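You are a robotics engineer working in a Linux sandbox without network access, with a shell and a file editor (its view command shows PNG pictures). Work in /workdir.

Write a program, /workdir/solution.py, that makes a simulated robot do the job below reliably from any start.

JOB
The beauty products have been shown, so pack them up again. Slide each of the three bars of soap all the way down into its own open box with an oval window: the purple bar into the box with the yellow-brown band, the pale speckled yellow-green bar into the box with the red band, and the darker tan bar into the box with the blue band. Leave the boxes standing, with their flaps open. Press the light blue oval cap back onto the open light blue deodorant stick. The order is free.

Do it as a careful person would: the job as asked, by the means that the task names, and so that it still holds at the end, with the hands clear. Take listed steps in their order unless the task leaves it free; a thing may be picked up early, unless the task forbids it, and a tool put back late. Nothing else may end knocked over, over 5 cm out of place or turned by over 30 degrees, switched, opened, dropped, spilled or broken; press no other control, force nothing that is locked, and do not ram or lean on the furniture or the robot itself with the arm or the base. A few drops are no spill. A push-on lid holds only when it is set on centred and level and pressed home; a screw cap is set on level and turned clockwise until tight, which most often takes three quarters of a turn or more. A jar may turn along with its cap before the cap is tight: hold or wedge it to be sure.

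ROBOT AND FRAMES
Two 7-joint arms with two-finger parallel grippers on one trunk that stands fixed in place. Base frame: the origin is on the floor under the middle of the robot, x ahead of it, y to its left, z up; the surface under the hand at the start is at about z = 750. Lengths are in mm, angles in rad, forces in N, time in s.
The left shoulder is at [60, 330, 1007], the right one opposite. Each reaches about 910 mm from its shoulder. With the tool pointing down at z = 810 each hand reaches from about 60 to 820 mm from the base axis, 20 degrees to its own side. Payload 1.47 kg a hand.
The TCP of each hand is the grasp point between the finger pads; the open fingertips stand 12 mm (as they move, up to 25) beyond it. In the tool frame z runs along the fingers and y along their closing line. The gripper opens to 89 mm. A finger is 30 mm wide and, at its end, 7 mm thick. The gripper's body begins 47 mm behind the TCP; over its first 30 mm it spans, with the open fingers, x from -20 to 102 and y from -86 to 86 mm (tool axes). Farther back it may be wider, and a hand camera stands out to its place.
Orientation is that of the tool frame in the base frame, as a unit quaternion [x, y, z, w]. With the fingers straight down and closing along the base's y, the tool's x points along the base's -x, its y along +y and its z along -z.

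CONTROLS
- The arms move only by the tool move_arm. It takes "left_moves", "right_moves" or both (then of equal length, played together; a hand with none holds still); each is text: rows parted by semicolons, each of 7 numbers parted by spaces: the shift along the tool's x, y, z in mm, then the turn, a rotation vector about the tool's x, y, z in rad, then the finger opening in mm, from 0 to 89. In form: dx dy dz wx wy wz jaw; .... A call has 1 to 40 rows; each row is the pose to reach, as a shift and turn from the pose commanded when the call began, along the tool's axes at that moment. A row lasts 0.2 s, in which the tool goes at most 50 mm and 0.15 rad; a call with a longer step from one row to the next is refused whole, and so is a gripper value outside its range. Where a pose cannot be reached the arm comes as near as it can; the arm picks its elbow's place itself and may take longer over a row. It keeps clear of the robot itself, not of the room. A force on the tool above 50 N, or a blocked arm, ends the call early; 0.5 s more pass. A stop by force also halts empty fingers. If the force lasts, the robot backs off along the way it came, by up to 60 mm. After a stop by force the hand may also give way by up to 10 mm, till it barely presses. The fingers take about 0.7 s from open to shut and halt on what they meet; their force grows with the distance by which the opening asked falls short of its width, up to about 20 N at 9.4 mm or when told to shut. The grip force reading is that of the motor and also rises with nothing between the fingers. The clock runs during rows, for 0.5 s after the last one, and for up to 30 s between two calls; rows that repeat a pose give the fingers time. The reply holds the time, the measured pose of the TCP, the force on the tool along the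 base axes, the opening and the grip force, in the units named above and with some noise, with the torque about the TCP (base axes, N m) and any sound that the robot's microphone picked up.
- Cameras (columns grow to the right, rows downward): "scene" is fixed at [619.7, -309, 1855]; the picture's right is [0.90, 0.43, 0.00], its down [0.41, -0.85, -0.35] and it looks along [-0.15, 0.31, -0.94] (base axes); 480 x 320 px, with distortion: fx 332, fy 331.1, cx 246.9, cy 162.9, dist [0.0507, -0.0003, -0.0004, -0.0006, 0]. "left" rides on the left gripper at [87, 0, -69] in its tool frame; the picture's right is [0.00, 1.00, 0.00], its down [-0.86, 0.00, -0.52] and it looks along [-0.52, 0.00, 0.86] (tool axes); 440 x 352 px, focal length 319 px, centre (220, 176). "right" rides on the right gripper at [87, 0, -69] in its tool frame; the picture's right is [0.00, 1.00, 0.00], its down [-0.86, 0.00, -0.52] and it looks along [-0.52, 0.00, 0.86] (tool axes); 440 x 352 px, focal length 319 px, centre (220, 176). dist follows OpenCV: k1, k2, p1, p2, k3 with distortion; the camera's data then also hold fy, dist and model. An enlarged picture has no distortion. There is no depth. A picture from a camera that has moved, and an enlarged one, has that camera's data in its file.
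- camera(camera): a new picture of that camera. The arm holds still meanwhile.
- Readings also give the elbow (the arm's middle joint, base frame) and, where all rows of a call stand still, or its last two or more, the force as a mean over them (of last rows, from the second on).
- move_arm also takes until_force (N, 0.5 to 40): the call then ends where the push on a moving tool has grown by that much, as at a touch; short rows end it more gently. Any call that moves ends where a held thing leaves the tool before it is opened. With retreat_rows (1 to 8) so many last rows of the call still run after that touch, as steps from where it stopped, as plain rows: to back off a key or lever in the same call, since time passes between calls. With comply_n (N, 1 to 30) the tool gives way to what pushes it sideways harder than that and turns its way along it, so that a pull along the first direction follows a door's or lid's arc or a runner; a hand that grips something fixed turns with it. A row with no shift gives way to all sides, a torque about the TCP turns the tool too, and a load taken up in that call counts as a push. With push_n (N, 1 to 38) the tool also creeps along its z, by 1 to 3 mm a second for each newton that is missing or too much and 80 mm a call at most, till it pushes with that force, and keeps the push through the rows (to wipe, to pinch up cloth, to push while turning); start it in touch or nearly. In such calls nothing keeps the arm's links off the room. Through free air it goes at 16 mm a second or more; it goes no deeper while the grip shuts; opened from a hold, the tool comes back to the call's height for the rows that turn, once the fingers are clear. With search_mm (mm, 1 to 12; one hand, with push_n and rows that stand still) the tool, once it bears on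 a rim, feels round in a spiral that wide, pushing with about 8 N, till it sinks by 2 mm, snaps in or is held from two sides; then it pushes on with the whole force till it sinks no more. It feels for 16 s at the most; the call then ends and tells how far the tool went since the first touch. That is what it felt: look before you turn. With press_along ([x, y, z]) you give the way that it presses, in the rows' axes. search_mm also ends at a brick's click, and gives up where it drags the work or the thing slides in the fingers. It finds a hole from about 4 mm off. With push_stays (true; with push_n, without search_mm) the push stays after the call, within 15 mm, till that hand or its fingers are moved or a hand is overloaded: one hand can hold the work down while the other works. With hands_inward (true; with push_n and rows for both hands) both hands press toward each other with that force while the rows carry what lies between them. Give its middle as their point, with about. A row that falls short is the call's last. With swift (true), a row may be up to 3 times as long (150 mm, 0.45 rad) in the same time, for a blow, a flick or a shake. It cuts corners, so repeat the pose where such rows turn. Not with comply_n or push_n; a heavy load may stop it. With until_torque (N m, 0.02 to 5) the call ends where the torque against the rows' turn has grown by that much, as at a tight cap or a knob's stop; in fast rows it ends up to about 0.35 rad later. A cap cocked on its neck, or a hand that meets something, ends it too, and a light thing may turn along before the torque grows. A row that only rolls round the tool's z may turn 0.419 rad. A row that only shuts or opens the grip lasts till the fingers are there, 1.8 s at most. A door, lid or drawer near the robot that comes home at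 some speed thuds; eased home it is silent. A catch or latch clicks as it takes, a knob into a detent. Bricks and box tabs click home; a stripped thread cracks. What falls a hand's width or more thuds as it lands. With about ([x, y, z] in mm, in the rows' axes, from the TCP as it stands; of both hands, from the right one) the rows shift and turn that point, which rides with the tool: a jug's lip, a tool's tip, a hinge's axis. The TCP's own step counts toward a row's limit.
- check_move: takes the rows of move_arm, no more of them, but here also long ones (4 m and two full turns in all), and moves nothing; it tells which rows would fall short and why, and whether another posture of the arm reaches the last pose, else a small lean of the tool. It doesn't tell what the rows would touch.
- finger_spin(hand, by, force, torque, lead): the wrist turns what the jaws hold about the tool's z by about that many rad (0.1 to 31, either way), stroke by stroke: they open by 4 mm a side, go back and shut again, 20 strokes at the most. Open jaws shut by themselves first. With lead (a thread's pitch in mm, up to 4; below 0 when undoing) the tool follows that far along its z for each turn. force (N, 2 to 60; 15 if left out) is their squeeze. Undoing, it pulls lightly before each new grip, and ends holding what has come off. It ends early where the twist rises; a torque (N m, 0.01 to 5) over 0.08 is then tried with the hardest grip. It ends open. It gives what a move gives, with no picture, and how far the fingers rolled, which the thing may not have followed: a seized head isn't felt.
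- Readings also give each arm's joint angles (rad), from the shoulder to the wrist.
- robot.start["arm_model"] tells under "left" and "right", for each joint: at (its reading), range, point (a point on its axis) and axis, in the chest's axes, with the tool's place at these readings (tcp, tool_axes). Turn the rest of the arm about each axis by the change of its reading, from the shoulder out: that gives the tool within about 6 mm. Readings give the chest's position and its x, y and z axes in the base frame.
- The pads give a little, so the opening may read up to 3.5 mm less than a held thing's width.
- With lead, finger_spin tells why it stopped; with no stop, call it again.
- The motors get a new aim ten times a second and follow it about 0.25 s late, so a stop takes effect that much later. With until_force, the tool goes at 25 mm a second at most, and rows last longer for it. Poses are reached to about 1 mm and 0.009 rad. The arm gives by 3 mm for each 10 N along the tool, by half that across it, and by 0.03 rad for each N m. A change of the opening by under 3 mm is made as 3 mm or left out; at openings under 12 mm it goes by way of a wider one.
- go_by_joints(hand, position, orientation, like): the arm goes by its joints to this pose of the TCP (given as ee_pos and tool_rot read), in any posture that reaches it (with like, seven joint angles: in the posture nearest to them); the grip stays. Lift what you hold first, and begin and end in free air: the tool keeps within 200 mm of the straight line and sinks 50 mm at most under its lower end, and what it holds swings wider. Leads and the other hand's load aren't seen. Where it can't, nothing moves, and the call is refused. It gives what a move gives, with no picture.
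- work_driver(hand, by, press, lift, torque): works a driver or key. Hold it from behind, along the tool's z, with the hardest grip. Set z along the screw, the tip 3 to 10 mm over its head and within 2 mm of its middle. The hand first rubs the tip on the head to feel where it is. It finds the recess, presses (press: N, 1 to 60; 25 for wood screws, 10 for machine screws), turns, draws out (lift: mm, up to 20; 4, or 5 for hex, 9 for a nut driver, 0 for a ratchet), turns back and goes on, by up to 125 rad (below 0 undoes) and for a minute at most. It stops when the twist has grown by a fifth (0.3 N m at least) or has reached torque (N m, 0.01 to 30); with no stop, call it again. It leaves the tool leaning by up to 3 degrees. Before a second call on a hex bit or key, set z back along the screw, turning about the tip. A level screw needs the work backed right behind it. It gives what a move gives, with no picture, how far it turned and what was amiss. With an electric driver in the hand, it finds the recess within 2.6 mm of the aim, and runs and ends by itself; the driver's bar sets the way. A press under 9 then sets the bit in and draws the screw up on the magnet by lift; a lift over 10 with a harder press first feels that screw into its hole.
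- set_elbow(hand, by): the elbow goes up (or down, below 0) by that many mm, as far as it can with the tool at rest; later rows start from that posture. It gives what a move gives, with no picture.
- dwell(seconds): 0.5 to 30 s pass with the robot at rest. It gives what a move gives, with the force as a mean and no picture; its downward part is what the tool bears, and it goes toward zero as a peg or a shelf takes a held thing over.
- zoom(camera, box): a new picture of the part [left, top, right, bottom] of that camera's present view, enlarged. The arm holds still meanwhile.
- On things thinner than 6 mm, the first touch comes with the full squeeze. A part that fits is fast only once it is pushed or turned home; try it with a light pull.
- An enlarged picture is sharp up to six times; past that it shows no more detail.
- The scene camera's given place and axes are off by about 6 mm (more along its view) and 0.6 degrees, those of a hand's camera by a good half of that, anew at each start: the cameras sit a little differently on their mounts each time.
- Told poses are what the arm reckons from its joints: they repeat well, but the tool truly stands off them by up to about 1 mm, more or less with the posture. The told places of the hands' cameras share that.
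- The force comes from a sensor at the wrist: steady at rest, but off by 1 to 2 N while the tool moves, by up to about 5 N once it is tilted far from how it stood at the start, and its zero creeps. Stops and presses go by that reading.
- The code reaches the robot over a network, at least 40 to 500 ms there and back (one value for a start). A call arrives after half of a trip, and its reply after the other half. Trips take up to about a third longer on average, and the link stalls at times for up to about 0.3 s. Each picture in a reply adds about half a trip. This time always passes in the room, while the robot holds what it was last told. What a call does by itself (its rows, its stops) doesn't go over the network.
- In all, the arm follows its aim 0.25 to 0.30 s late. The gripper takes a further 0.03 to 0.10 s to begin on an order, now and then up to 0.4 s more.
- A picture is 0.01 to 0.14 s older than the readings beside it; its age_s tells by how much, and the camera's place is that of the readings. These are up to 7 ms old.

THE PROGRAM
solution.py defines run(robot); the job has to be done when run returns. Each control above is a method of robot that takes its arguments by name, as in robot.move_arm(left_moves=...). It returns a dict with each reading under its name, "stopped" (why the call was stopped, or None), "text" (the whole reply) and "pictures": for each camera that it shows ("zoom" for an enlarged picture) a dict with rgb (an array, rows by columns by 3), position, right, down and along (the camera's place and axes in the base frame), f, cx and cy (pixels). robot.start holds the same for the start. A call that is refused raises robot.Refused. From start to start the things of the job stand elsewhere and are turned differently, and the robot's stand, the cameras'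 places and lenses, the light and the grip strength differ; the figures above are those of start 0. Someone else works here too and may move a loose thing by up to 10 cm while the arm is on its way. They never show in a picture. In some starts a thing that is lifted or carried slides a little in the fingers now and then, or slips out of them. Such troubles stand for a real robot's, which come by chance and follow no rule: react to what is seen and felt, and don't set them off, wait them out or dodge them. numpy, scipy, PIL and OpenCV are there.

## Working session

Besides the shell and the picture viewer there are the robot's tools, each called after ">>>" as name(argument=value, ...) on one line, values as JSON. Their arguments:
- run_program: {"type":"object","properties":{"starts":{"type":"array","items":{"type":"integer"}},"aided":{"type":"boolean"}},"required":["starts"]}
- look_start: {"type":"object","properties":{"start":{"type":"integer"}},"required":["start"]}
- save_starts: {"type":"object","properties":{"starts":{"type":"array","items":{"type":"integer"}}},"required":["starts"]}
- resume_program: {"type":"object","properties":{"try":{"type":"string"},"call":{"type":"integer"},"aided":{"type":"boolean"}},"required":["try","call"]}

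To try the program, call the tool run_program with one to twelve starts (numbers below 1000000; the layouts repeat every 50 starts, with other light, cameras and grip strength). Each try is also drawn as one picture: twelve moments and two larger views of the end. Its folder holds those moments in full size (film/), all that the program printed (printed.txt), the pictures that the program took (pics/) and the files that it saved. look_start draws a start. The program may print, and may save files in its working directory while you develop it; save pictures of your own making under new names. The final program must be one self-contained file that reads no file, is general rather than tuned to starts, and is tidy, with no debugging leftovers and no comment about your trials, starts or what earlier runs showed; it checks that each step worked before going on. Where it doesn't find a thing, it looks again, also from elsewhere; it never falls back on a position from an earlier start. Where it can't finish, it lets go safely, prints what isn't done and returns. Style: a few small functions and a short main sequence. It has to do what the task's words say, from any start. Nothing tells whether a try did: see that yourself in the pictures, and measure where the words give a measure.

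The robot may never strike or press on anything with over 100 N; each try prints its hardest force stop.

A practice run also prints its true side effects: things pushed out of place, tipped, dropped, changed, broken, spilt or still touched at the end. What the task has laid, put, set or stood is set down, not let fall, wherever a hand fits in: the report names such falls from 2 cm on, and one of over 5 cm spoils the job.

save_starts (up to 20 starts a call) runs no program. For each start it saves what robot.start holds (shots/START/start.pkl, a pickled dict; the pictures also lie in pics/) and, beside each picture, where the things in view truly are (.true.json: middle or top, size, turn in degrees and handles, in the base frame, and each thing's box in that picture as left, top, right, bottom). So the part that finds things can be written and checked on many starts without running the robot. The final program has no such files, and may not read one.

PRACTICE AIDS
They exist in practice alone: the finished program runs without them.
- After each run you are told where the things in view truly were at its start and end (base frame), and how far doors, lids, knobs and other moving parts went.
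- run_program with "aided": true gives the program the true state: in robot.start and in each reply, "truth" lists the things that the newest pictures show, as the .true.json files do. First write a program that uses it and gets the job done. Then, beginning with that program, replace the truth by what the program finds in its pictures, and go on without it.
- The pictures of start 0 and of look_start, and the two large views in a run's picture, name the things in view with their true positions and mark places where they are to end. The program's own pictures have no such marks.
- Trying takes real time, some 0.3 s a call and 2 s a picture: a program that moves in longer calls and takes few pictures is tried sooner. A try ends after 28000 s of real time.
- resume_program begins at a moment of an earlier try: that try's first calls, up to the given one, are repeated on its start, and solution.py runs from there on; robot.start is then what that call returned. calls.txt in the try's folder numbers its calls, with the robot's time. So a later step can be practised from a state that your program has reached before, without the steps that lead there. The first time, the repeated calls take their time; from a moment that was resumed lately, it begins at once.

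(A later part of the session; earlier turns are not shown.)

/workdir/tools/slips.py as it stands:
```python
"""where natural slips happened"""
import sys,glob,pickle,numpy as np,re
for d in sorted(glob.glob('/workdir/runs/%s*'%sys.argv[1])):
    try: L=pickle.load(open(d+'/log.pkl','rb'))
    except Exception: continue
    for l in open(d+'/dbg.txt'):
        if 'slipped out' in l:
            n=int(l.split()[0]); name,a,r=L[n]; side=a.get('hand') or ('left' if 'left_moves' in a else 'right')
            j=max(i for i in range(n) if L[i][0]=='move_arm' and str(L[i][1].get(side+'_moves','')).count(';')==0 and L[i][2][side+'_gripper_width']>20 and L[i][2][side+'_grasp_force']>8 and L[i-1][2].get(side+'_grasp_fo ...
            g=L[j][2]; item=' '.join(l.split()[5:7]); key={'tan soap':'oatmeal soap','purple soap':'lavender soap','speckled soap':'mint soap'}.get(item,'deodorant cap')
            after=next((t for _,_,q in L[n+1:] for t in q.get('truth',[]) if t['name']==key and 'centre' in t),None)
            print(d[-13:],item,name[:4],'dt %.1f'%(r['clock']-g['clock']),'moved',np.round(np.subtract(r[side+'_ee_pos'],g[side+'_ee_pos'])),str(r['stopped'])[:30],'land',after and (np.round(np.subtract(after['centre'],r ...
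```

>>> resume_program(try="021_start1019", call=217, aided=true)

```text
start 1019: the program ran to its end; ended at 1405 s after 465 calls; force stops 0; side effects: none; picture: runs/029_start1019/film.png
truly, at the start (base frame, mm): lavender soap middle [225.0, -42.0, 778.0], turned -5.0 degrees; lavender soap box top [438.0, -49.0, 752.0], turned -129.0 degrees; mint soap middle [248.0, -117.0, 778.0], turned -33.0 degrees; mint soap box top [670.0, -80.0, 752.0], turned -67.0 degrees; oatmeal soap middle [364.0, 221.0, 778.0], turned -82.0 degrees; oatmeal soap box top [514.0, 67.0, 752.0], turned -156.0 degrees; deodorant stick middle [647.0, 97.0, 802.0], turned 139.0 degrees; lavender soap box flap middle [462.0, -68.0, 823.0], turned to 160.0 degrees (shut 0.0, open 160.0); lavender soap box middle [438.0, -49.0, 783.0], turned -129.0 degrees; deodorant cap middle [470.0, 190.0, 767.0], turned -90.0 degrees; body butter jar lid middle [617.0, 260.0, 808.0], turned -76.0 degrees; oatmeal soap box flap middle [527.0, 39.0, 823.0], turned to 160.0 degrees (shut 0.0, open 160.0); body butter jar middle [617.0, 260.0, 780.0], turned -76.0 degrees; perfume vial middle [521.0, -257.0, 758.0], turned -93.0 degrees; oatmeal soap box middle [514.0, 67.0, 783.0], turned -156.0 degrees; perfume cap middle [565.0, -259.0, 758.0], turned -93.0 degrees
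truly, at the end (base frame, mm): lavender soap middle [436.0, -47.0, 780.0], turned 51.0 degrees; lavender soap box top [435.0, -48.0, 752.0], turned -129.0 degrees; mint soap middle [674.0, -79.0, 780.0], turned 112.0 degrees; mint soap box top [673.0, -79.0, 752.0], turned -67.0 degrees; oatmeal soap middle [515.0, 68.0, 780.0], turned 24.0 degrees; oatmeal soap box top [514.0, 66.0, 752.0], turned -156.0 degrees; deodorant stick middle [648.0, 96.0, 802.0], turned 139.0 degrees; silk hydrangea bunch middle [683.0, -518.0, 876.0], turned -90.0 degrees; black cage lid middle [575.0, -550.0, 844.0], turned to -0.0 degrees (shut 0.0, open 105.0); yellow cage lid middle [545.0, -448.0, 835.0], turned to -0.0 degrees (shut 0.0, open 105.0)
truly, parts that move: lavender soap box flap turns from 0 (shut) to 160 (open) degrees: 160 at the start, 160 to 160 on the way, 160 at the end; oatmeal soap box flap turns from 0 (shut) to 160 (open) degrees: 160 at the start, 160 to 160 on the way, 160 at the end; yellow cage lid turns from 0 (shut) to 105 (open) degrees: -0 at the start, -0 to -0 on the way, -0 at the end; black cage lid turns from 0 (shut) to 105 (open) degrees: -0 at the start, -0 to -0 on the way, -0 at the end; mint soap box flap turns from 0 (shut) to 160 (open) degrees: 160 at the start, 160 to 160 on the way, 160 at the end; face oil box flap turns from 0 (shut) to 160 (open) degrees: -0 at the start, -0 to -0 on the way, -0 at the end; face sponge box flap turns from 0 (shut) to 160 (open) degrees: -0 at the start, -0 to -0 on the way, -0 at the end; perfume sample box flap turns from 0 (shut) to 160 (open) degrees: 0 at the start, 0 to 0 on the way, 0 at the end
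ok ok ok ok cpu 225
```

```bash
cd /workdir; python tools/summ.py 029 | cut -c1-300; grep -E "found|SAY" runs/029*/dbg.txt | cut -c1-140 | tail -12
```

```text
029_start1019 t1394 ferr 3.1 -.17/.94 .17/.97 .56/.8 -.03/1.01 -.03/.64 -.03/.79 -.03/.81 -.13/.63 .02/.95 .3/1.01  low 0.69@51 0.84@55 0.81@82 0.40@86 0.70@90 0.79@94 0.55@100 0.76@109 
 181 spe:rT15(2.4+0.3) e[0.4 -0.3 0.2] in-0 p[0.2] 
 314 tan:r_E-45>408,36(0.6+0.1) 
 334 tan:rT0(0.0+0.0) e[-0.2 -0.1 0.6] in-0 p[-0.1] 
 365 pur:rT0(1.2+0.0) e[1.1 -0.3 -0. ] in-0 p[-0.4] 
 431 cap:lT0(0.1+0.0) e[-0.4 1.4 -1.6] in0 psnap p[0.5]
56 t520 cpu34 found blue box  vs oatmeal soap box [0.4 1.1 0.6] dyaw -0.1 tilt 0
56 t520 cpu34 found yellow-brown box  vs lavender soap box [0.4 0.3 0.6] dyaw 0.1 tilt 0
56 t520 cpu34 found red box  vs mint soap box [3.1 1.7 0.6] dyaw 0.2 tilt 0
67 t545 cpu40 found stick  vs deodorant stick [-0.4 -0.   0.5] dyaw 0.3 tilt 0
135 t661 cpu50 found speckled soap  vs mint soap [0.5 0.4 0.1] dyaw 0.3 tilt 0
265 t936 cpu110 found tan soap  vs oatmeal soap [0.2 0.5 0.7] dyaw -0.4 tilt 41
265 t936 cpu111 found purple soap  vs lavender soap [0.5 0.3 0.1] dyaw 0.4 tilt 0
431 t1334 cpu219 found cap  vs deodorant cap [-0.2 -0.1 -0.2] dyaw -0.6 tilt 0
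```

>>> run_program(starts=[2108,2112,2135,2140,2141,2148,2143,2168], aided=true)

```text
start 2108: the program ran to its end; ended at 654 s after 326 calls; force stops 0; side effects: none; picture: runs/030_start2108/film.png
truly, at the start (base frame, mm): lavender soap middle [265.0, 71.0, 778.0], turned 58.0 degrees; lavender soap box top [430.0, -117.0, 752.0], turned 152.0 degrees; mint soap middle [303.0, -14.0, 778.0], turned 22.0 degrees; mint soap box top [701.0, -62.0, 752.0], turned 47.0 degrees; oatmeal soap middle [283.0, 258.0, 778.0], turned -57.0 degrees; oatmeal soap box top [572.0, 276.0, 752.0], turned 99.0 degrees; deodorant stick middle [740.0, 140.0, 802.0], turned 14.0 degrees; oatmeal soap box flap middle [541.0, 271.0, 823.0], turned to 160.0 degrees (shut 0.0, open 160.0); lavender soap box flap middle [416.0, -144.0, 823.0], turned to 160.0 degrees (shut 0.0, open 160.0); oatmeal soap box middle [572.0, 276.0, 783.0], turned 99.0 degrees; deodorant cap middle [520.0, 240.0, 767.0], turned -90.0 degrees; body butter jar lid middle [667.0, 310.0, 808.0], turned -76.0 degrees; lavender soap box middle [430.0, -117.0, 783.0], turned 152.0 degrees; body butter jar middle [667.0, 310.0, 780.0], turned -76.0 degrees; foundation cap middle [787.0, 289.0, 820.0], turned -81.0 degrees; mint soap box flap middle [678.0, -41.0, 823.0], turned to 160.0 degrees (shut 0.0, open 160.0)
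truly, at the end (base frame, mm): lavender soap middle [432.0, -116.0, 780.0], turned -28.0 degrees; lavender soap box top [431.0, -115.0, 752.0], turned 153.0 degrees; mint soap middle [701.0, -63.0, 780.0], turned 47.0 degrees; oatmeal soap middle [574.0, 276.0, 780.0], turned -82.0 degrees; oatmeal soap box top [575.0, 275.0, 752.0], turned 98.0 degrees; deodorant stick middle [741.0, 140.0, 802.0], turned 15.0 degrees
truly, parts that move: oatmeal soap box flap turns from 0 (shut) to 160 (open) degrees: 160 at the start, 160 to 160 on the way, 160 at the end; lavender soap box flap turns from 0 (shut) to 160 (open) degrees: 160 at the start, 160 to 160 on the way, 160 at the end; mint soap box flap turns from 0 (shut) to 160 (open) degrees: 160 at the start, 160 to 160 on the way, 160 at the end; yellow cage lid turns from 0 (shut) to 105 (open) degrees: -0 at the start, -0 to -0 on the way, -0 at the end; face oil box flap turns from 0 (shut) to 160 (open) degrees: -0 at the start, -0 to -0 on the way, -0 at the end; face sponge box flap turns from 0 (shut) to 160 (open) degrees: -0 at the start, -0 to -0 on the way, -0 at the end; diffuser gift box flap turns from 0 (shut) to 160 (open) degrees: -0 at the start, -0 to -0 on the way, -0 at the end; black cage lid turns from 0 (shut) to 105 (open) degrees: -0 at the start, -0 to -0 on the way, -0 at the end
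106 the tan soap has slipped out of the fingers
ok ok ok ok cpu 185

start 2112: the program ran to its end; ended at 494 s after 263 calls; force stops 0; side effects: none; picture: runs/030_start2112/film.png
truly, at the start (base frame, mm): lavender soap middle [473.0, 87.0, 778.0], turned -129.0 degrees; lavender soap box top [690.0, -129.0, 752.0], turned -7.0 degrees; mint soap middle [356.0, -253.0, 778.0], turned 171.0 degrees; mint soap box top [516.0, -125.0, 752.0], turned -35.0 degrees; oatmeal soap middle [289.0, -13.0, 778.0], turned -20.0 degrees; oatmeal soap box top [671.0, 97.0, 752.0], turned 97.0 degrees; deodorant stick middle [901.0, 194.0, 802.0], turned 38.0 degrees; deodorant cap middle [520.0, 190.0, 767.0], turned -90.0 degrees; mint soap box flap middle [534.0, -100.0, 823.0], turned to 160.0 degrees (shut 0.0, open 160.0); oatmeal soap box flap middle [640.0, 93.0, 823.0], turned to 160.0 degrees (shut 0.0, open 160.0); mint soap box middle [516.0, -125.0, 783.0], turned -35.0 degrees; body butter jar lid middle [667.0, 260.0, 808.0], turned -76.0 degrees; oatmeal soap box middle [671.0, 97.0, 783.0], turned 97.0 degrees; perfume vial middle [571.0, -257.0, 758.0], turned -93.0 degrees; body butter jar middle [667.0, 260.0, 780.0], turned -76.0 degrees; lavender soap box flap middle [694.0, -98.0, 823.0], turned to 160.0 degrees (shut 0.0, open 160.0)
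truly, at the end (base frame, mm): lavender soap middle [688.0, -130.0, 780.0], turned 173.0 degrees; lavender soap box top [687.0, -131.0, 752.0], turned -7.0 degrees; mint soap middle [515.0, -126.0, 780.0], turned 145.0 degrees; mint soap box top [515.0, -124.0, 752.0], turned -35.0 degrees; oatmeal soap middle [671.0, 98.0, 780.0], turned -83.0 degrees; deodorant stick middle [901.0, 194.0, 802.0], turned 38.0 degrees
truly, parts that move: mint soap box flap turns from 0 (shut) to 160 (open) degrees: 160 at the start, 160 to 160 on the way, 160 at the end; oatmeal soap box flap turns from 0 (shut) to 160 (open) degrees: 160 at the start, 160 to 160 on the way, 160 at the end; lavender soap box flap turns from 0 (shut) to 160 (open) degrees: 160 at the start, 160 to 160 on the way, 160 at the end; yellow cage lid turns from 0 (shut) to 105 (open) degrees: -0 at the start, -0 to -0 on the way, -0 at the end; face oil box flap turns from 0 (shut) to 160 (open) degrees: -0 at the start, -0 to -0 on the way, -0 at the end; mirror head turns from 0 (shut) to 35 (open) degrees: 0 at the start, 0 to 0 on the way, 0 at the end; face sponge box flap turns from 0 (shut) to 160 (open) degrees: -0 at the start, -0 to -0 on the way, -0 at the end; diffuser gift box flap turns from 0 (shut) to 160 (open) degrees: -0 at the start, -0 to -0 on the way, -0 at the end
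ok ok ok ok cpu 116

start 2135: the program ran to its end; ended at 565 s after 258 calls; force stops 0; side effects: none; picture: runs/030_start2135/film.png
truly, at the start (base frame, mm): lavender soap middle [935.0, 214.0, 778.0], turned 100.0 degrees; lavender soap box top [418.0, 463.0, 752.0], turned 155.0 degrees; mint soap middle [799.0, 337.0, 778.0], turned 171.0 degrees; mint soap box top [705.0, 396.0, 752.0], turned 98.0 degrees; oatmeal soap middle [813.0, 223.0, 778.0], turned 122.0 degrees; oatmeal soap box top [613.0, 462.0, 752.0], turned 84.0 degrees; deodorant stick middle [247.0, 219.0, 802.0], turned -97.0 degrees; lavender soap box flap middle [405.0, 435.0, 823.0], turned to 160.0 degrees (shut 0.0, open 160.0); foundation cap middle [463.0, 111.0, 820.0], turned 99.0 degrees; primer tube middle [462.0, 69.0, 804.0], turned -79.0 degrees; body butter jar lid middle [583.0, 90.0, 808.0], turned 104.0 degrees; lipstick cap middle [418.0, 14.0, 797.0], turned 93.0 degrees; cleansing balm jar lid middle [428.0, -78.0, 787.0], turned 77.0 degrees; cleansing balm jar middle [428.0, -78.0, 772.0], turned 77.0 degrees; body butter jar middle [583.0, 90.0, 780.0], turned 104.0 degrees; foundation bottle middle [463.0, 111.0, 788.0], turned 99.0 degrees
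truly, at the end (base frame, mm): lavender soap middle [418.0, 463.0, 780.0], turned -27.0 degrees; mint soap middle [704.0, 396.0, 780.0], turned -82.0 degrees; oatmeal soap middle [611.0, 459.0, 780.0], turned -96.0 degrees; deodorant stick middle [246.0, 219.0, 802.0], turned -97.0 degrees; mirror head middle [465.0, -420.0, 950.0], turned to 0.0 degrees (shut 0.0, open 35.0); face sponge box flap middle [515.0, 597.0, 854.0], turned to -0.0 degrees (shut 0.0, open 160.0); lavender soap box flap middle [404.0, 435.0, 823.0], turned to 160.0 degrees (shut 0.0, open 160.0); face sponge box middle [518.0, 598.0, 809.0], turned 100.0 degrees
truly, parts that move: lavender soap box flap turns from 0 (shut) to 160 (open) degrees: 160 at the start, 160 to 160 on the way, 160 at the end; face sponge box flap turns from 0 (shut) to 160 (open) degrees: -0 at the start, -0 to -0 on the way, -0 at the end; face brush head turns from 0 (shut) to 360 (open) degrees: 0 at the start, 0 to 0 on the way, 0 at the end; face brush power button slides from 0 (shut) to 2 (open) mm: -0 at the start, -0 to -0 on the way, -0 at the end; face oil box flap turns from 0 (shut) to 160 (open) degrees: -0 at the start, -0 to -0 on the way, -0 at the end; oatmeal soap box flap turns from 0 (shut) to 160 (open) degrees: 160 at the start, 160 to 160 on the way, 160 at the end; mint soap box flap turns from 0 (shut) to 160 (open) degrees: 160 at the start, 160 to 160 on the way, 160 at the end; mirror head turns from 0 (shut) to 35 (open) degrees: 0 at the start, 0 to 0 on the way, 0 at the end
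ok ok ok ok cpu 149

start 2140: the program ran to its end; ended at 751 s after 416 calls; force stops 0; side effects: none; picture: runs/030_start2140/film.png
truly, at the start (base frame, mm): lavender soap middle [289.0, -180.0, 778.0], turned 88.0 degrees; lavender soap box top [518.0, 95.0, 752.0], turned 151.0 degrees; mint soap middle [430.0, -224.0, 778.0], turned 90.0 degrees; mint soap box top [782.0, 47.0, 752.0], turned 132.0 degrees; oatmeal soap middle [429.0, 284.0, 778.0], turned -110.0 degrees; oatmeal soap box top [567.0, 236.0, 752.0], turned 90.0 degrees; deodorant stick middle [716.0, -37.0, 802.0], turned 19.0 degrees; lavender soap box flap middle [503.0, 68.0, 823.0], turned to 160.0 degrees (shut 0.0, open 160.0); perfume vial middle [571.0, -207.0, 758.0], turned -93.0 degrees; perfume sample box flap middle [573.0, -261.0, 759.0], turned to 0.0 degrees (shut 0.0, open 160.0); oatmeal soap box flap middle [536.0, 236.0, 823.0], turned to 160.0 degrees (shut 0.0, open 160.0); perfume cap middle [615.0, -209.0, 758.0], turned -93.0 degrees; citrus perfume spray head middle [618.0, -209.0, 758.0], slid to -0.0 (shut 0.0, open 2.0); perfume sample box middle [613.0, -263.0, 759.0], turned 87.0 degrees; face sponge box flap middle [735.0, -197.0, 854.0], turned to -0.0 degrees (shut 0.0, open 160.0); yellow cage hook middle [556.0, -394.0, 813.0], turned to -0.0 degrees (shut 0.0, open 80.0)
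truly, at the end (base frame, mm): lavender soap middle [520.0, 92.0, 780.0], turned 153.0 degrees; lavender soap box top [520.0, 92.0, 752.0], turned 152.0 degrees; mint soap middle [782.0, 51.0, 780.0], turned 134.0 degrees; oatmeal soap middle [569.0, 235.0, 780.0], turned 90.0 degrees; deodorant stick middle [717.0, -36.0, 802.0], turned 18.0 degrees
truly, parts that move: lavender soap box flap turns from 0 (shut) to 160 (open) degrees: 160 at the start, 160 to 160 on the way, 160 at the end; perfume sample box flap turns from 0 (shut) to 160 (open) degrees: 0 at the start, 0 to 0 on the way, 0 at the end; oatmeal soap box flap turns from 0 (shut) to 160 (open) degrees: 160 at the start, 160 to 160 on the way, 160 at the end; citrus perfume spray head slides from 0 (shut) to 2 (open) mm: -0 at the start, -0 to -0 on the way, -0 at the end; face sponge box flap turns from 0 (shut) to 160 (open) degrees: -0 at the start, -0 to -0 on the way, -0 at the end; yellow cage hook turns from 0 (shut) to 80 (open) degrees: -0 at the start, -0 to -0 on the way, -0 at the end; yellow cage lid turns from 0 (shut) to 105 (open) degrees: -0 at the start, -0 to -0 on the way, -0 at the end; black cage lid turns from 0 (shut) to 105 (open) degrees: -0 at the start, -0 to -0 on the way, -0 at the end
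146 the tan soap has slipped out of the fingers
237 the tan soap has slipped out of the fingers
283 the tan soap has slipped out of the fingers
362 the left arm did not get where it was sent
ok ok ok ok cpu 196

start 2141: the program ran to its end; ended at 449 s after 233 calls; force stops 0; side effects: none; picture: runs/030_start2141/film.png
truly, at the start (base frame, mm): lavender soap middle [419.0, -68.0, 778.0], turned -31.0 degrees; lavender soap box top [462.0, -134.0, 752.0], turned 9.0 degrees; mint soap middle [306.0, -63.0, 778.0], turned -54.0 degrees; mint soap box top [480.0, 61.0, 752.0], turned 39.0 degrees; oatmeal soap middle [356.0, 41.0, 778.0], turned 27.0 degrees; oatmeal soap box top [624.0, -35.0, 752.0], turned 31.0 degrees; deodorant stick middle [775.0, 32.0, 802.0], turned 78.0 degrees; mint soap box flap middle [460.0, 85.0, 823.0], turned to 160.0 degrees (shut 0.0, open 160.0); lavender soap box flap middle [457.0, -103.0, 823.0], turned to 160.0 degrees (shut 0.0, open 160.0); deodorant cap middle [470.0, 190.0, 767.0], turned -90.0 degrees; lavender soap box middle [462.0, -134.0, 783.0], turned 9.0 degrees; mint soap box middle [480.0, 61.0, 783.0], turned 39.0 degrees; body butter jar lid middle [617.0, 260.0, 808.0], turned -76.0 degrees; perfume vial middle [521.0, -257.0, 758.0], turned -93.0 degrees; face sponge box flap middle [685.0, -247.0, 854.0], turned to -0.0 degrees (shut 0.0, open 160.0); perfume sample box flap middle [523.0, -311.0, 759.0], turned to 0.0 degrees (shut 0.0, open 160.0)
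truly, at the end (base frame, mm): lavender soap middle [459.0, -135.0, 780.0], turned 7.0 degrees; lavender soap box top [461.0, -136.0, 752.0], turned 8.0 degrees; mint soap middle [481.0, 59.0, 780.0], turned -141.0 degrees; mint soap box top [480.0, 58.0, 752.0], turned 39.0 degrees; oatmeal soap middle [624.0, -35.0, 780.0], turned 31.0 degrees; oatmeal soap box top [622.0, -36.0, 752.0], turned 31.0 degrees; deodorant stick middle [776.0, 32.0, 802.0], turned 78.0 degrees; silk hydrangea bunch middle [682.0, -519.0, 876.0], turned -90.0 degrees; black cage lid middle [575.0, -550.0, 844.0], turned to -0.0 degrees (shut 0.0, open 105.0); yellow cage lid middle [545.0, -448.0, 835.0], turned to -0.0 degrees (shut 0.0, open 105.0)
truly, parts that move: mint soap box flap turns from 0 (shut) to 160 (open) degrees: 160 at the start, 160 to 160 on the way, 160 at the end; lavender soap box flap turns from 0 (shut) to 160 (open) degrees: 160 at the start, 160 to 160 on the way, 160 at the end; face sponge box flap turns from 0 (shut) to 160 (open) degrees: -0 at the start, -0 to -0 on the way, -0 at the end; perfume sample box flap turns from 0 (shut) to 160 (open) degrees: 0 at the start, 0 to 0 on the way, 0 at the end; yellow cage lid turns from 0 (shut) to 105 (open) degrees: -0 at the start, -0 to -0 on the way, -0 at the end; oatmeal soap box flap turns from 0 (shut) to 160 (open) degrees: 160 at the start, 160 to 160 on the way, 160 at the end; face oil box flap turns from 0 (shut) to 160 (open) degrees: -0 at the start, -0 to -0 on the way, -0 at the end; mirror head turns from 0 (shut) to 35 (open) degrees: 0 at the start, 0 to 0 on the way, 0 at the end
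116 the tan soap caught on the blue box
ok ok ok ok cpu 119

start 2148: the program ran to its end; ended at 513 s after 265 calls; force stops 0; side effects: none; picture: runs/030_start2148/film.png
truly, at the start (base frame, mm): lavender soap middle [385.0, -156.0, 778.0], turned -84.0 degrees; lavender soap box top [636.0, 224.0, 752.0], turned 74.0 degrees; mint soap middle [524.0, -107.0, 778.0], turned 96.0 degrees; mint soap box top [562.0, 91.0, 752.0], turned 0.0 degrees; oatmeal soap middle [326.0, 282.0, 778.0], turned -104.0 degrees; oatmeal soap box top [657.0, -27.0, 752.0], turned 89.0 degrees; deodorant stick middle [800.0, 113.0, 802.0], turned -169.0 degrees; lavender soap box flap middle [606.0, 233.0, 823.0], turned to 160.0 degrees (shut 0.0, open 160.0); mint soap box flap middle [562.0, 122.0, 823.0], turned to 160.0 degrees (shut 0.0, open 160.0); oatmeal soap box flap middle [626.0, -27.0, 823.0], turned to 160.0 degrees (shut 0.0, open 160.0); deodorant cap middle [570.0, 240.0, 767.0], turned -90.0 degrees; perfume vial middle [621.0, -207.0, 758.0], turned -93.0 degrees; lavender soap box middle [636.0, 224.0, 783.0], turned 74.0 degrees; mint soap box middle [562.0, 91.0, 783.0], turned 0.0 degrees; perfume sample box flap middle [623.0, -261.0, 759.0], turned to 0.0 degrees (shut 0.0, open 160.0); oatmeal soap box middle [657.0, -27.0, 783.0], turned 89.0 degrees
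truly, at the end (base frame, mm): lavender soap middle [637.0, 224.0, 780.0], turned 73.0 degrees; mint soap middle [562.0, 89.0, 780.0], turned 180.0 degrees; mint soap box top [561.0, 90.0, 752.0], turned 0.0 degrees; oatmeal soap middle [658.0, -27.0, 780.0], turned 90.0 degrees; deodorant stick middle [801.0, 113.0, 802.0], turned -168.0 degrees
truly, parts that move: lavender soap box flap turns from 0 (shut) to 160 (open) degrees: 160 at the start, 159.8 to 160 on the way, 159.8 at the end; mint soap box flap turns from 0 (shut) to 160 (open) degrees: 160 at the start, 160 to 160 on the way, 160 at the end; oatmeal soap box flap turns from 0 (shut) to 160 (open) degrees: 160 at the start, 159.7 to 160 on the way, 159.7 at the end; perfume sample box flap turns from 0 (shut) to 160 (open) degrees: 0 at the start, 0 to 0 on the way, 0 at the end; yellow cage hook turns from 0 (shut) to 80 (open) degrees: -0 at the start, -0 to -0 on the way, -0 at the end; face sponge box flap turns from 0 (shut) to 160 (open) degrees: -0 at the start, -0 to -0 on the way, -0 at the end; face oil box flap turns from 0 (shut) to 160 (open) degrees: -0 at the start, -0 to -0 on the way, -0 at the end; yellow cage lid turns from 0 (shut) to 105 (open) degrees: -0 at the start, -0 to -0 on the way, -0 at the end
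ok ok ok ok cpu 134

start 2143: the program ran to its end; ended at 616 s after 316 calls; force stops 0; side effects: none; picture: runs/030_start2143/film.png
truly, at the start (base frame, mm): lavender soap middle [335.0, 108.0, 778.0], turned 38.0 degrees; lavender soap box top [379.0, 12.0, 752.0], turned 174.0 degrees; mint soap middle [244.0, -70.0, 778.0], turned -88.0 degrees; mint soap box top [491.0, 214.0, 752.0], turned 100.0 degrees; oatmeal soap middle [240.0, 213.0, 778.0], turned -51.0 degrees; oatmeal soap box top [641.0, 110.0, 752.0], turned 14.0 degrees; deodorant stick middle [939.0, 351.0, 802.0], turned 98.0 degrees; lavender soap box flap middle [376.0, -19.0, 823.0], turned to 160.0 degrees (shut 0.0, open 160.0); deodorant cap middle [470.0, 340.0, 767.0], turned -90.0 degrees; mint soap box flap middle [461.0, 208.0, 823.0], turned to 160.0 degrees (shut 0.0, open 160.0); body butter jar lid middle [617.0, 410.0, 808.0], turned -76.0 degrees; lavender soap box middle [379.0, 12.0, 783.0], turned 174.0 degrees; mint soap box middle [491.0, 214.0, 783.0], turned 100.0 degrees; body butter jar middle [617.0, 410.0, 780.0], turned -76.0 degrees; perfume vial middle [521.0, -107.0, 758.0], turned -93.0 degrees; face sponge box flap middle [685.0, -97.0, 854.0], turned to -0.0 degrees (shut 0.0, open 160.0)
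truly, at the end (base frame, mm): lavender soap middle [380.0, 12.0, 780.0], turned -6.0 degrees; lavender soap box top [379.0, 13.0, 752.0], turned 175.0 degrees; mint soap middle [491.0, 215.0, 780.0], turned -80.0 degrees; mint soap box top [490.0, 215.0, 752.0], turned 100.0 degrees; oatmeal soap middle [640.0, 109.0, 780.0], turned -166.0 degrees; deodorant stick middle [940.0, 350.0, 802.0], turned 97.0 degrees
truly, parts that move: lavender soap box flap turns from 0 (shut) to 160 (open) degrees: 160 at the start, 160 to 160 on the way, 160 at the end; mint soap box flap turns from 0 (shut) to 160 (open) degrees: 160 at the start, 160 to 160 on the way, 160 at the end; face sponge box flap turns from 0 (shut) to 160 (open) degrees: -0 at the start, -0 to -0 on the way, -0 at the end; oatmeal soap box flap turns from 0 (shut) to 160 (open) degrees: 160 at the start, 160 to 160 on the way, 160 at the end; face oil box flap turns from 0 (shut) to 160 (open) degrees: -0 at the start, -0 to -0 on the way, -0 at the end; yellow cage lid turns from 0 (shut) to 105 (open) degrees: -0 at the start, -0 to -0 on the way, -0 at the end; black cage lid turns from 0 (shut) to 105 (open) degrees: -0 at the start, -0 to -0 on the way, -0 at the end; diffuser gift box flap turns from 0 (shut) to 160 (open) degrees: -0 at the start, -0 to -0 on the way, -0 at the end
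144 the speckled soap has slipped out of the fingers
ok ok ok ok cpu 150

start 2168: the program ran to its end; ended at 866 s after 440 calls; force stops 0; side effects: none; picture: runs/030_start2168/film.png
truly, at the start (base frame, mm): lavender soap middle [411.0, -132.0, 778.0], turned -120.0 degrees; lavender soap box top [539.0, -46.0, 752.0], turned -93.0 degrees; mint soap middle [336.0, -21.0, 778.0], turned 133.0 degrees; mint soap box top [885.0, -41.0, 752.0], turned -41.0 degrees; oatmeal soap middle [409.0, 337.0, 778.0], turned -62.0 degrees; oatmeal soap box top [486.0, 104.0, 752.0], turned -158.0 degrees; deodorant stick middle [781.0, 39.0, 802.0], turned -62.0 degrees; lavender soap box flap middle [570.0, -48.0, 823.0], turned to 160.0 degrees (shut 0.0, open 160.0); lavender soap box middle [539.0, -46.0, 783.0], turned -93.0 degrees; oatmeal soap box flap middle [498.0, 75.0, 823.0], turned to 160.0 degrees (shut 0.0, open 160.0); oatmeal soap box middle [486.0, 104.0, 783.0], turned -158.0 degrees; perfume vial middle [621.0, -207.0, 758.0], turned -93.0 degrees; perfume sample box flap middle [623.0, -261.0, 759.0], turned to 0.0 degrees (shut 0.0, open 160.0); deodorant cap middle [570.0, 240.0, 767.0], turned -90.0 degrees; perfume cap middle [665.0, -209.0, 758.0], turned -93.0 degrees; perfume sample box middle [663.0, -263.0, 759.0], turned 87.0 degrees
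truly, at the end (base frame, mm): lavender soap middle [541.0, -45.0, 780.0], turned -95.0 degrees; mint soap middle [882.0, -40.0, 780.0], turned 139.0 degrees; oatmeal soap middle [486.0, 104.0, 780.0], turned -158.0 degrees; oatmeal soap box top [487.0, 104.0, 752.0], turned -158.0 degrees; deodorant stick middle [782.0, 39.0, 802.0], turned -62.0 degrees
truly, parts that move: lavender soap box flap turns from 0 (shut) to 160 (open) degrees: 160 at the start, 160 to 160 on the way, 160 at the end; oatmeal soap box flap turns from 0 (shut) to 160 (open) degrees: 160 at the start, 160 to 160 on the way, 160 at the end; perfume sample box flap turns from 0 (shut) to 160 (open) degrees: 0 at the start, 0 to 0 on the way, 0 at the end; face sponge box flap turns from 0 (shut) to 160 (open) degrees: -0 at the start, -0 to -0 on the way, -0 at the end; yellow cage lid turns from 0 (shut) to 105 (open) degrees: -0 at the start, -0 to -0 on the way, -0 at the end; black cage lid turns from 0 (shut) to 105 (open) degrees: -0 at the start, -0 to -0 on the way, -0 at the end; face oil box flap turns from 0 (shut) to 160 (open) degrees: -0 at the start, -0 to -0 on the way, -0 at the end; diffuser gift box flap turns from 0 (shut) to 160 (open) degrees: -0 at the start, -0 to -0 on the way, -0 at the end
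137 the tan soap has slipped out of the fingers
188 the tan soap has slipped out of the fingers
237 the tan soap has slipped out of the fingers
288 the tan soap has slipped out of the fingers
ok ok ok ok cpu 219
```

```bash
cd /workdir; python tools/summ.py 030 | cut -c1-200; python tools/slips.py 030 | cut -c1-170
```

```text
030_start2108 t646 ferr 1.8 -.18/.91 .57/.96 .16/.98 .01/1.0 -.05/1.01 -.06/.99 .24/.99 .01/1.01  low 0.00@83 0.29@87 0.00@155 0.27@158 
 95 tan:lT0(0.3+0.2) !106 
 167 spe:rT15(0.0+0.0) slid@189 e[1.2 1.4 1.2] in-0 p[-0.1] 
 202 tan:lT15(0.6+0.2) slid@223 e[-0.3 0.2 -0.3] in-0 p[-0.8] 
 236 pur:rT15(0.9+0.1) slid@253 e[0.1 -1.4 0.6] in-0 p[0.] 
 269 cap:lE45b>456,84(1.2+0.6) 
 290 cap:lT15(0.1+0.1) e[-1.1 0.3 -0.7] in0 psnap p[-0.9]
030_start2112 t484 ferr 2.7 .16/.96 -.21/.76 .53/.9 .23/1.0 .01/1.01 -.06/1.0  low 0.69@41 
 98 pur:rT0(0.0+0.0) e[1.3 0.2 0.8] in0 p[-0.4] 
 133 spe:lT0(0.1+0.0) e[1.3 0.3 -0.4] in0 p[0.] 
 167 tan:lT0(1.2+0.1) e[0.1 -1. -0.2] in0 p[-0.1] 
 197 cap:rT15>456,36(0.1+0.1) 
 220 cap:lT62(1.4+8.5) ref@238 held0.79@244 e[0.4 -0.3 -0.2] in0 psnap p[-0.1]
030_start2135 t558 ferr 1.2 -.16/.96 .15/.97 .46/.95 .01/1.01 -.05/1.0 .3/1.0  low 0.38@47 
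 97 spe:lT30(0.1+0.4) e[0. 0.3 -0.5] in1 p[-0.3] 
 133 tan:lT30(0.5+0.3) held0.78@142 e[-1. 0.3 -0.5] in1 p[-0.1] 
 167 cap:lT15(0.4+0.6) e[0.1 0.3 -1.9] in0 psnap p[0.2] 
 201 pur:lE62>696,180(1.3+0.8) 
 222 pur:lT0(0.1+0.6) e[-0.4 -0.8 -0.6] in0 p[0.3]
030_start2140 t744 ferr 4.2 .59/.83 .13/.99 -.18/.88 .28/1.0 -.05/.99 .0/1.01  low 0.78@35 0.81@45 0.68@84 0.66@88 0.66@92 0.51@96 WRONG(red box vs mint soap box [-2.7 -4.2 0.6] dyaw -1.0 tilt 0) 
 103 pur:lT15(0.0+0.0) e[0.3 -0.9 -1. ] in0 p[0.] 
 136 tan:lT0(0.1+0.2) !146 
 188 spe:lT30(0.1+0.1) e[0.3 0.1 -1. ] in1 p[0.2] 
 221 tan:rT30(0.1+0.2) !237 
 274 tan:lT0(0.2+0.2) !283 
 317 tan:lT15(0.2+0.2) e[-0.5 0.9 -0.1] in0 p[0.] 
 347 cap:lE45b(1.4+0.6) held0.48@356 ref@358 ref@359 ref@360 !362 ref@362 ref@363 ref@364 slid@367 
 371 cap:rT15(0.0+0.0) e[-0.4 -0.2 0.5] in-0 psnap p[0.2]
030_start2141 t441 ferr 1.0 .15/.99 -.2/.76 .51/.9 -.03/1.01 -.03/1.0 .26/1.0  low 
 93 tan:rT0(0.0+0.0) e[0.6 0.8 1.4] in34 !116 slid@119 slid@122 e[0.1 1. 2. ] in-1 p[-0.2] 
 135 spe:rT0(0.1+0.0) slid@149 e[0.1 0.3 0.9] in-1 p[0.] 
 165 pur:rT0b(1.6+0.5) held0.67@173 slid@179 e[0.2 0.5 0. ] in-0 p[-0.1] 
 195 cap:lE45(1.0+2.6) slid@212 e[-0.2 1.1 -0.8] in1 psnap p[-0.]
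030_start2143 t606 ferr 1.5 -.2/.99 .15/.98 .0/.97 .5/.81 -.04/1.01 .27/1.0 -.04/.99  low 0.83@53 
 97 pur:rT0(0.0+0.1) e[-0.8 -0.6 0.6] in-1 p[-0.3] 
 128 spe:lT0(0.0+0.1) !144 
 186 spe:rT15(0.1+0.1) e[0.5 0.9 0.5] in-0 p[-0.2] 
 220 tan:rT45(0.4+0.2) slid@236 slid@239 e[0.8 0.9 -0.8] in-0 p[-0.4] 
 253 cap:lT0>360,180(0.1+0.0) 
 275 cap:lE55(0.9+0.9) ref@289 ref@290 slid@293 slid@296 e[0.8 0.4 -1. ] in1 psnap p[-0.6]
030_start2148 t504 ferr 1.9 .55/.8 -.12/.96 .17/.95 .03/.94 -.05/.99 .28/1.01  low 0.82@33 
 99 spe:lT0(0.0+0.0) held0.77@116 e[0. 1.4 -0.9] in-0 p[-0.3] 
 129 pur:lT0(0.0+0.2) e[-1.6 0.4 -0.1] in0 p[-0.4] 
 161 tan:rE30(1.9+0.4) held0.74@184 e[-0.4 0.5 0. ] in-1 p[-0.1] 
 199 cap:lE45b>504,-12(0.9+0.6) ref@213 ref@214 ref@215 ref@216 
 223 cap:lT30(0.2+0.1) held0.77@243 e[1.1 -0.2 -0.9] in-0 psnap p[0.1]
030_start2168 t854 ferr 103.6 .15/.92 -.18/.95 .57/.89 .23/1.0 -.04/.99 .01/1.01  low WRONG(red box vs deodorant stick [103.6 -80.7 -18.4] dyaw 21.3 tilt 0) 
 92 pur:rT0(0.0+0.1) e[0.1 1.2 1.1] in-1 p[-0.3] 
 124 tan:lT0(0.1+0.1) !137 
 178 tan:lT0(0.2+0.1) !188 
 228 tan:lT15(0.1+0.1) !237 
 278 tan:lT15(0.4+0.1) !288 
 329 tan:lE0(0.3+0.3) slid@342 slid@345 e[-0.1 0. -0.1] in1 p[0.3] 
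 359 cap:lT30(0.5+0.4) e[0.3 -0.3 -0.9] in1 psnap p[0.9] 
 390 spe:lT0>360,-60(1.1+0.0) 
 410 spe:lT55(0.9+7.4) held0.79@430 e[0.9 0. -0. ] in1
030_start2108 tan soap move dt 3.6 moved [ -0.   0. 134.] stopped in row 3 (left hand):  land (array([ 5., -3.]), 778.0, 0)
030_start2140 tan soap move dt 3.0 moved [-1.  1. 66.] stopped in row 1 (left hand):  land (array([ 0., -1.]), 778.0, 0)
030_start2140 tan soap move dt 3.2 moved [  0.  -1. 132.] stopped in row 3 (right hand): land (array([4., 4.]), 778.0, 0)
030_start2140 tan soap move dt 1.7 moved [-0. -0. 42.] stopped in row 5 (left hand):  land (array([0., 1.]), 778.0, 0)
030_start2143 speckled soap go_b dt 5.4 moved [ 23.  95. 147.] stopped (left hand): the held  land (array([  1., -35.]), 778.0, 0)
030_start2168 tan soap move dt 2.3 moved [ 0. -0. 43.] stopped in row 5 (left hand):  land (array([ 0., -2.]), 778.0, 0)
030_start2168 tan soap move dt 3.7 moved [  1.   0. 134.] stopped in row 3 (left hand):  land (array([  6., -16.]), 778.0, 0)
030_start2168 tan soap move dt 2.6 moved [ 0. -0. 42.] stopped in row 5 (left hand):  land (array([-1.,  5.]), 778.0, 0)
030_start2168 tan soap move dt 3.9 moved [  0.  -0. 135.] stopped in row 3 (left hand):  land (array([ 5., -4.]), 778.0, 0)
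```

```bash
cd /workdir && ls && cat tools/build.sh && wc -l src/*.py
```

```text
pics
runs
shots
solution.py
src
src_v1
start0
tools
view
cd /workdir; cat src/[0-9]*.py > tools/sol.py
  100 src/10_head.py
   95 src/20_shapes.py
  223 src/30_vision.py
   48 src/35_table.py
  207 src/40_arm.py
  209 src/50_scene.py
  153 src/60_plan.py
  189 src/70_act.py
 1224 total
```

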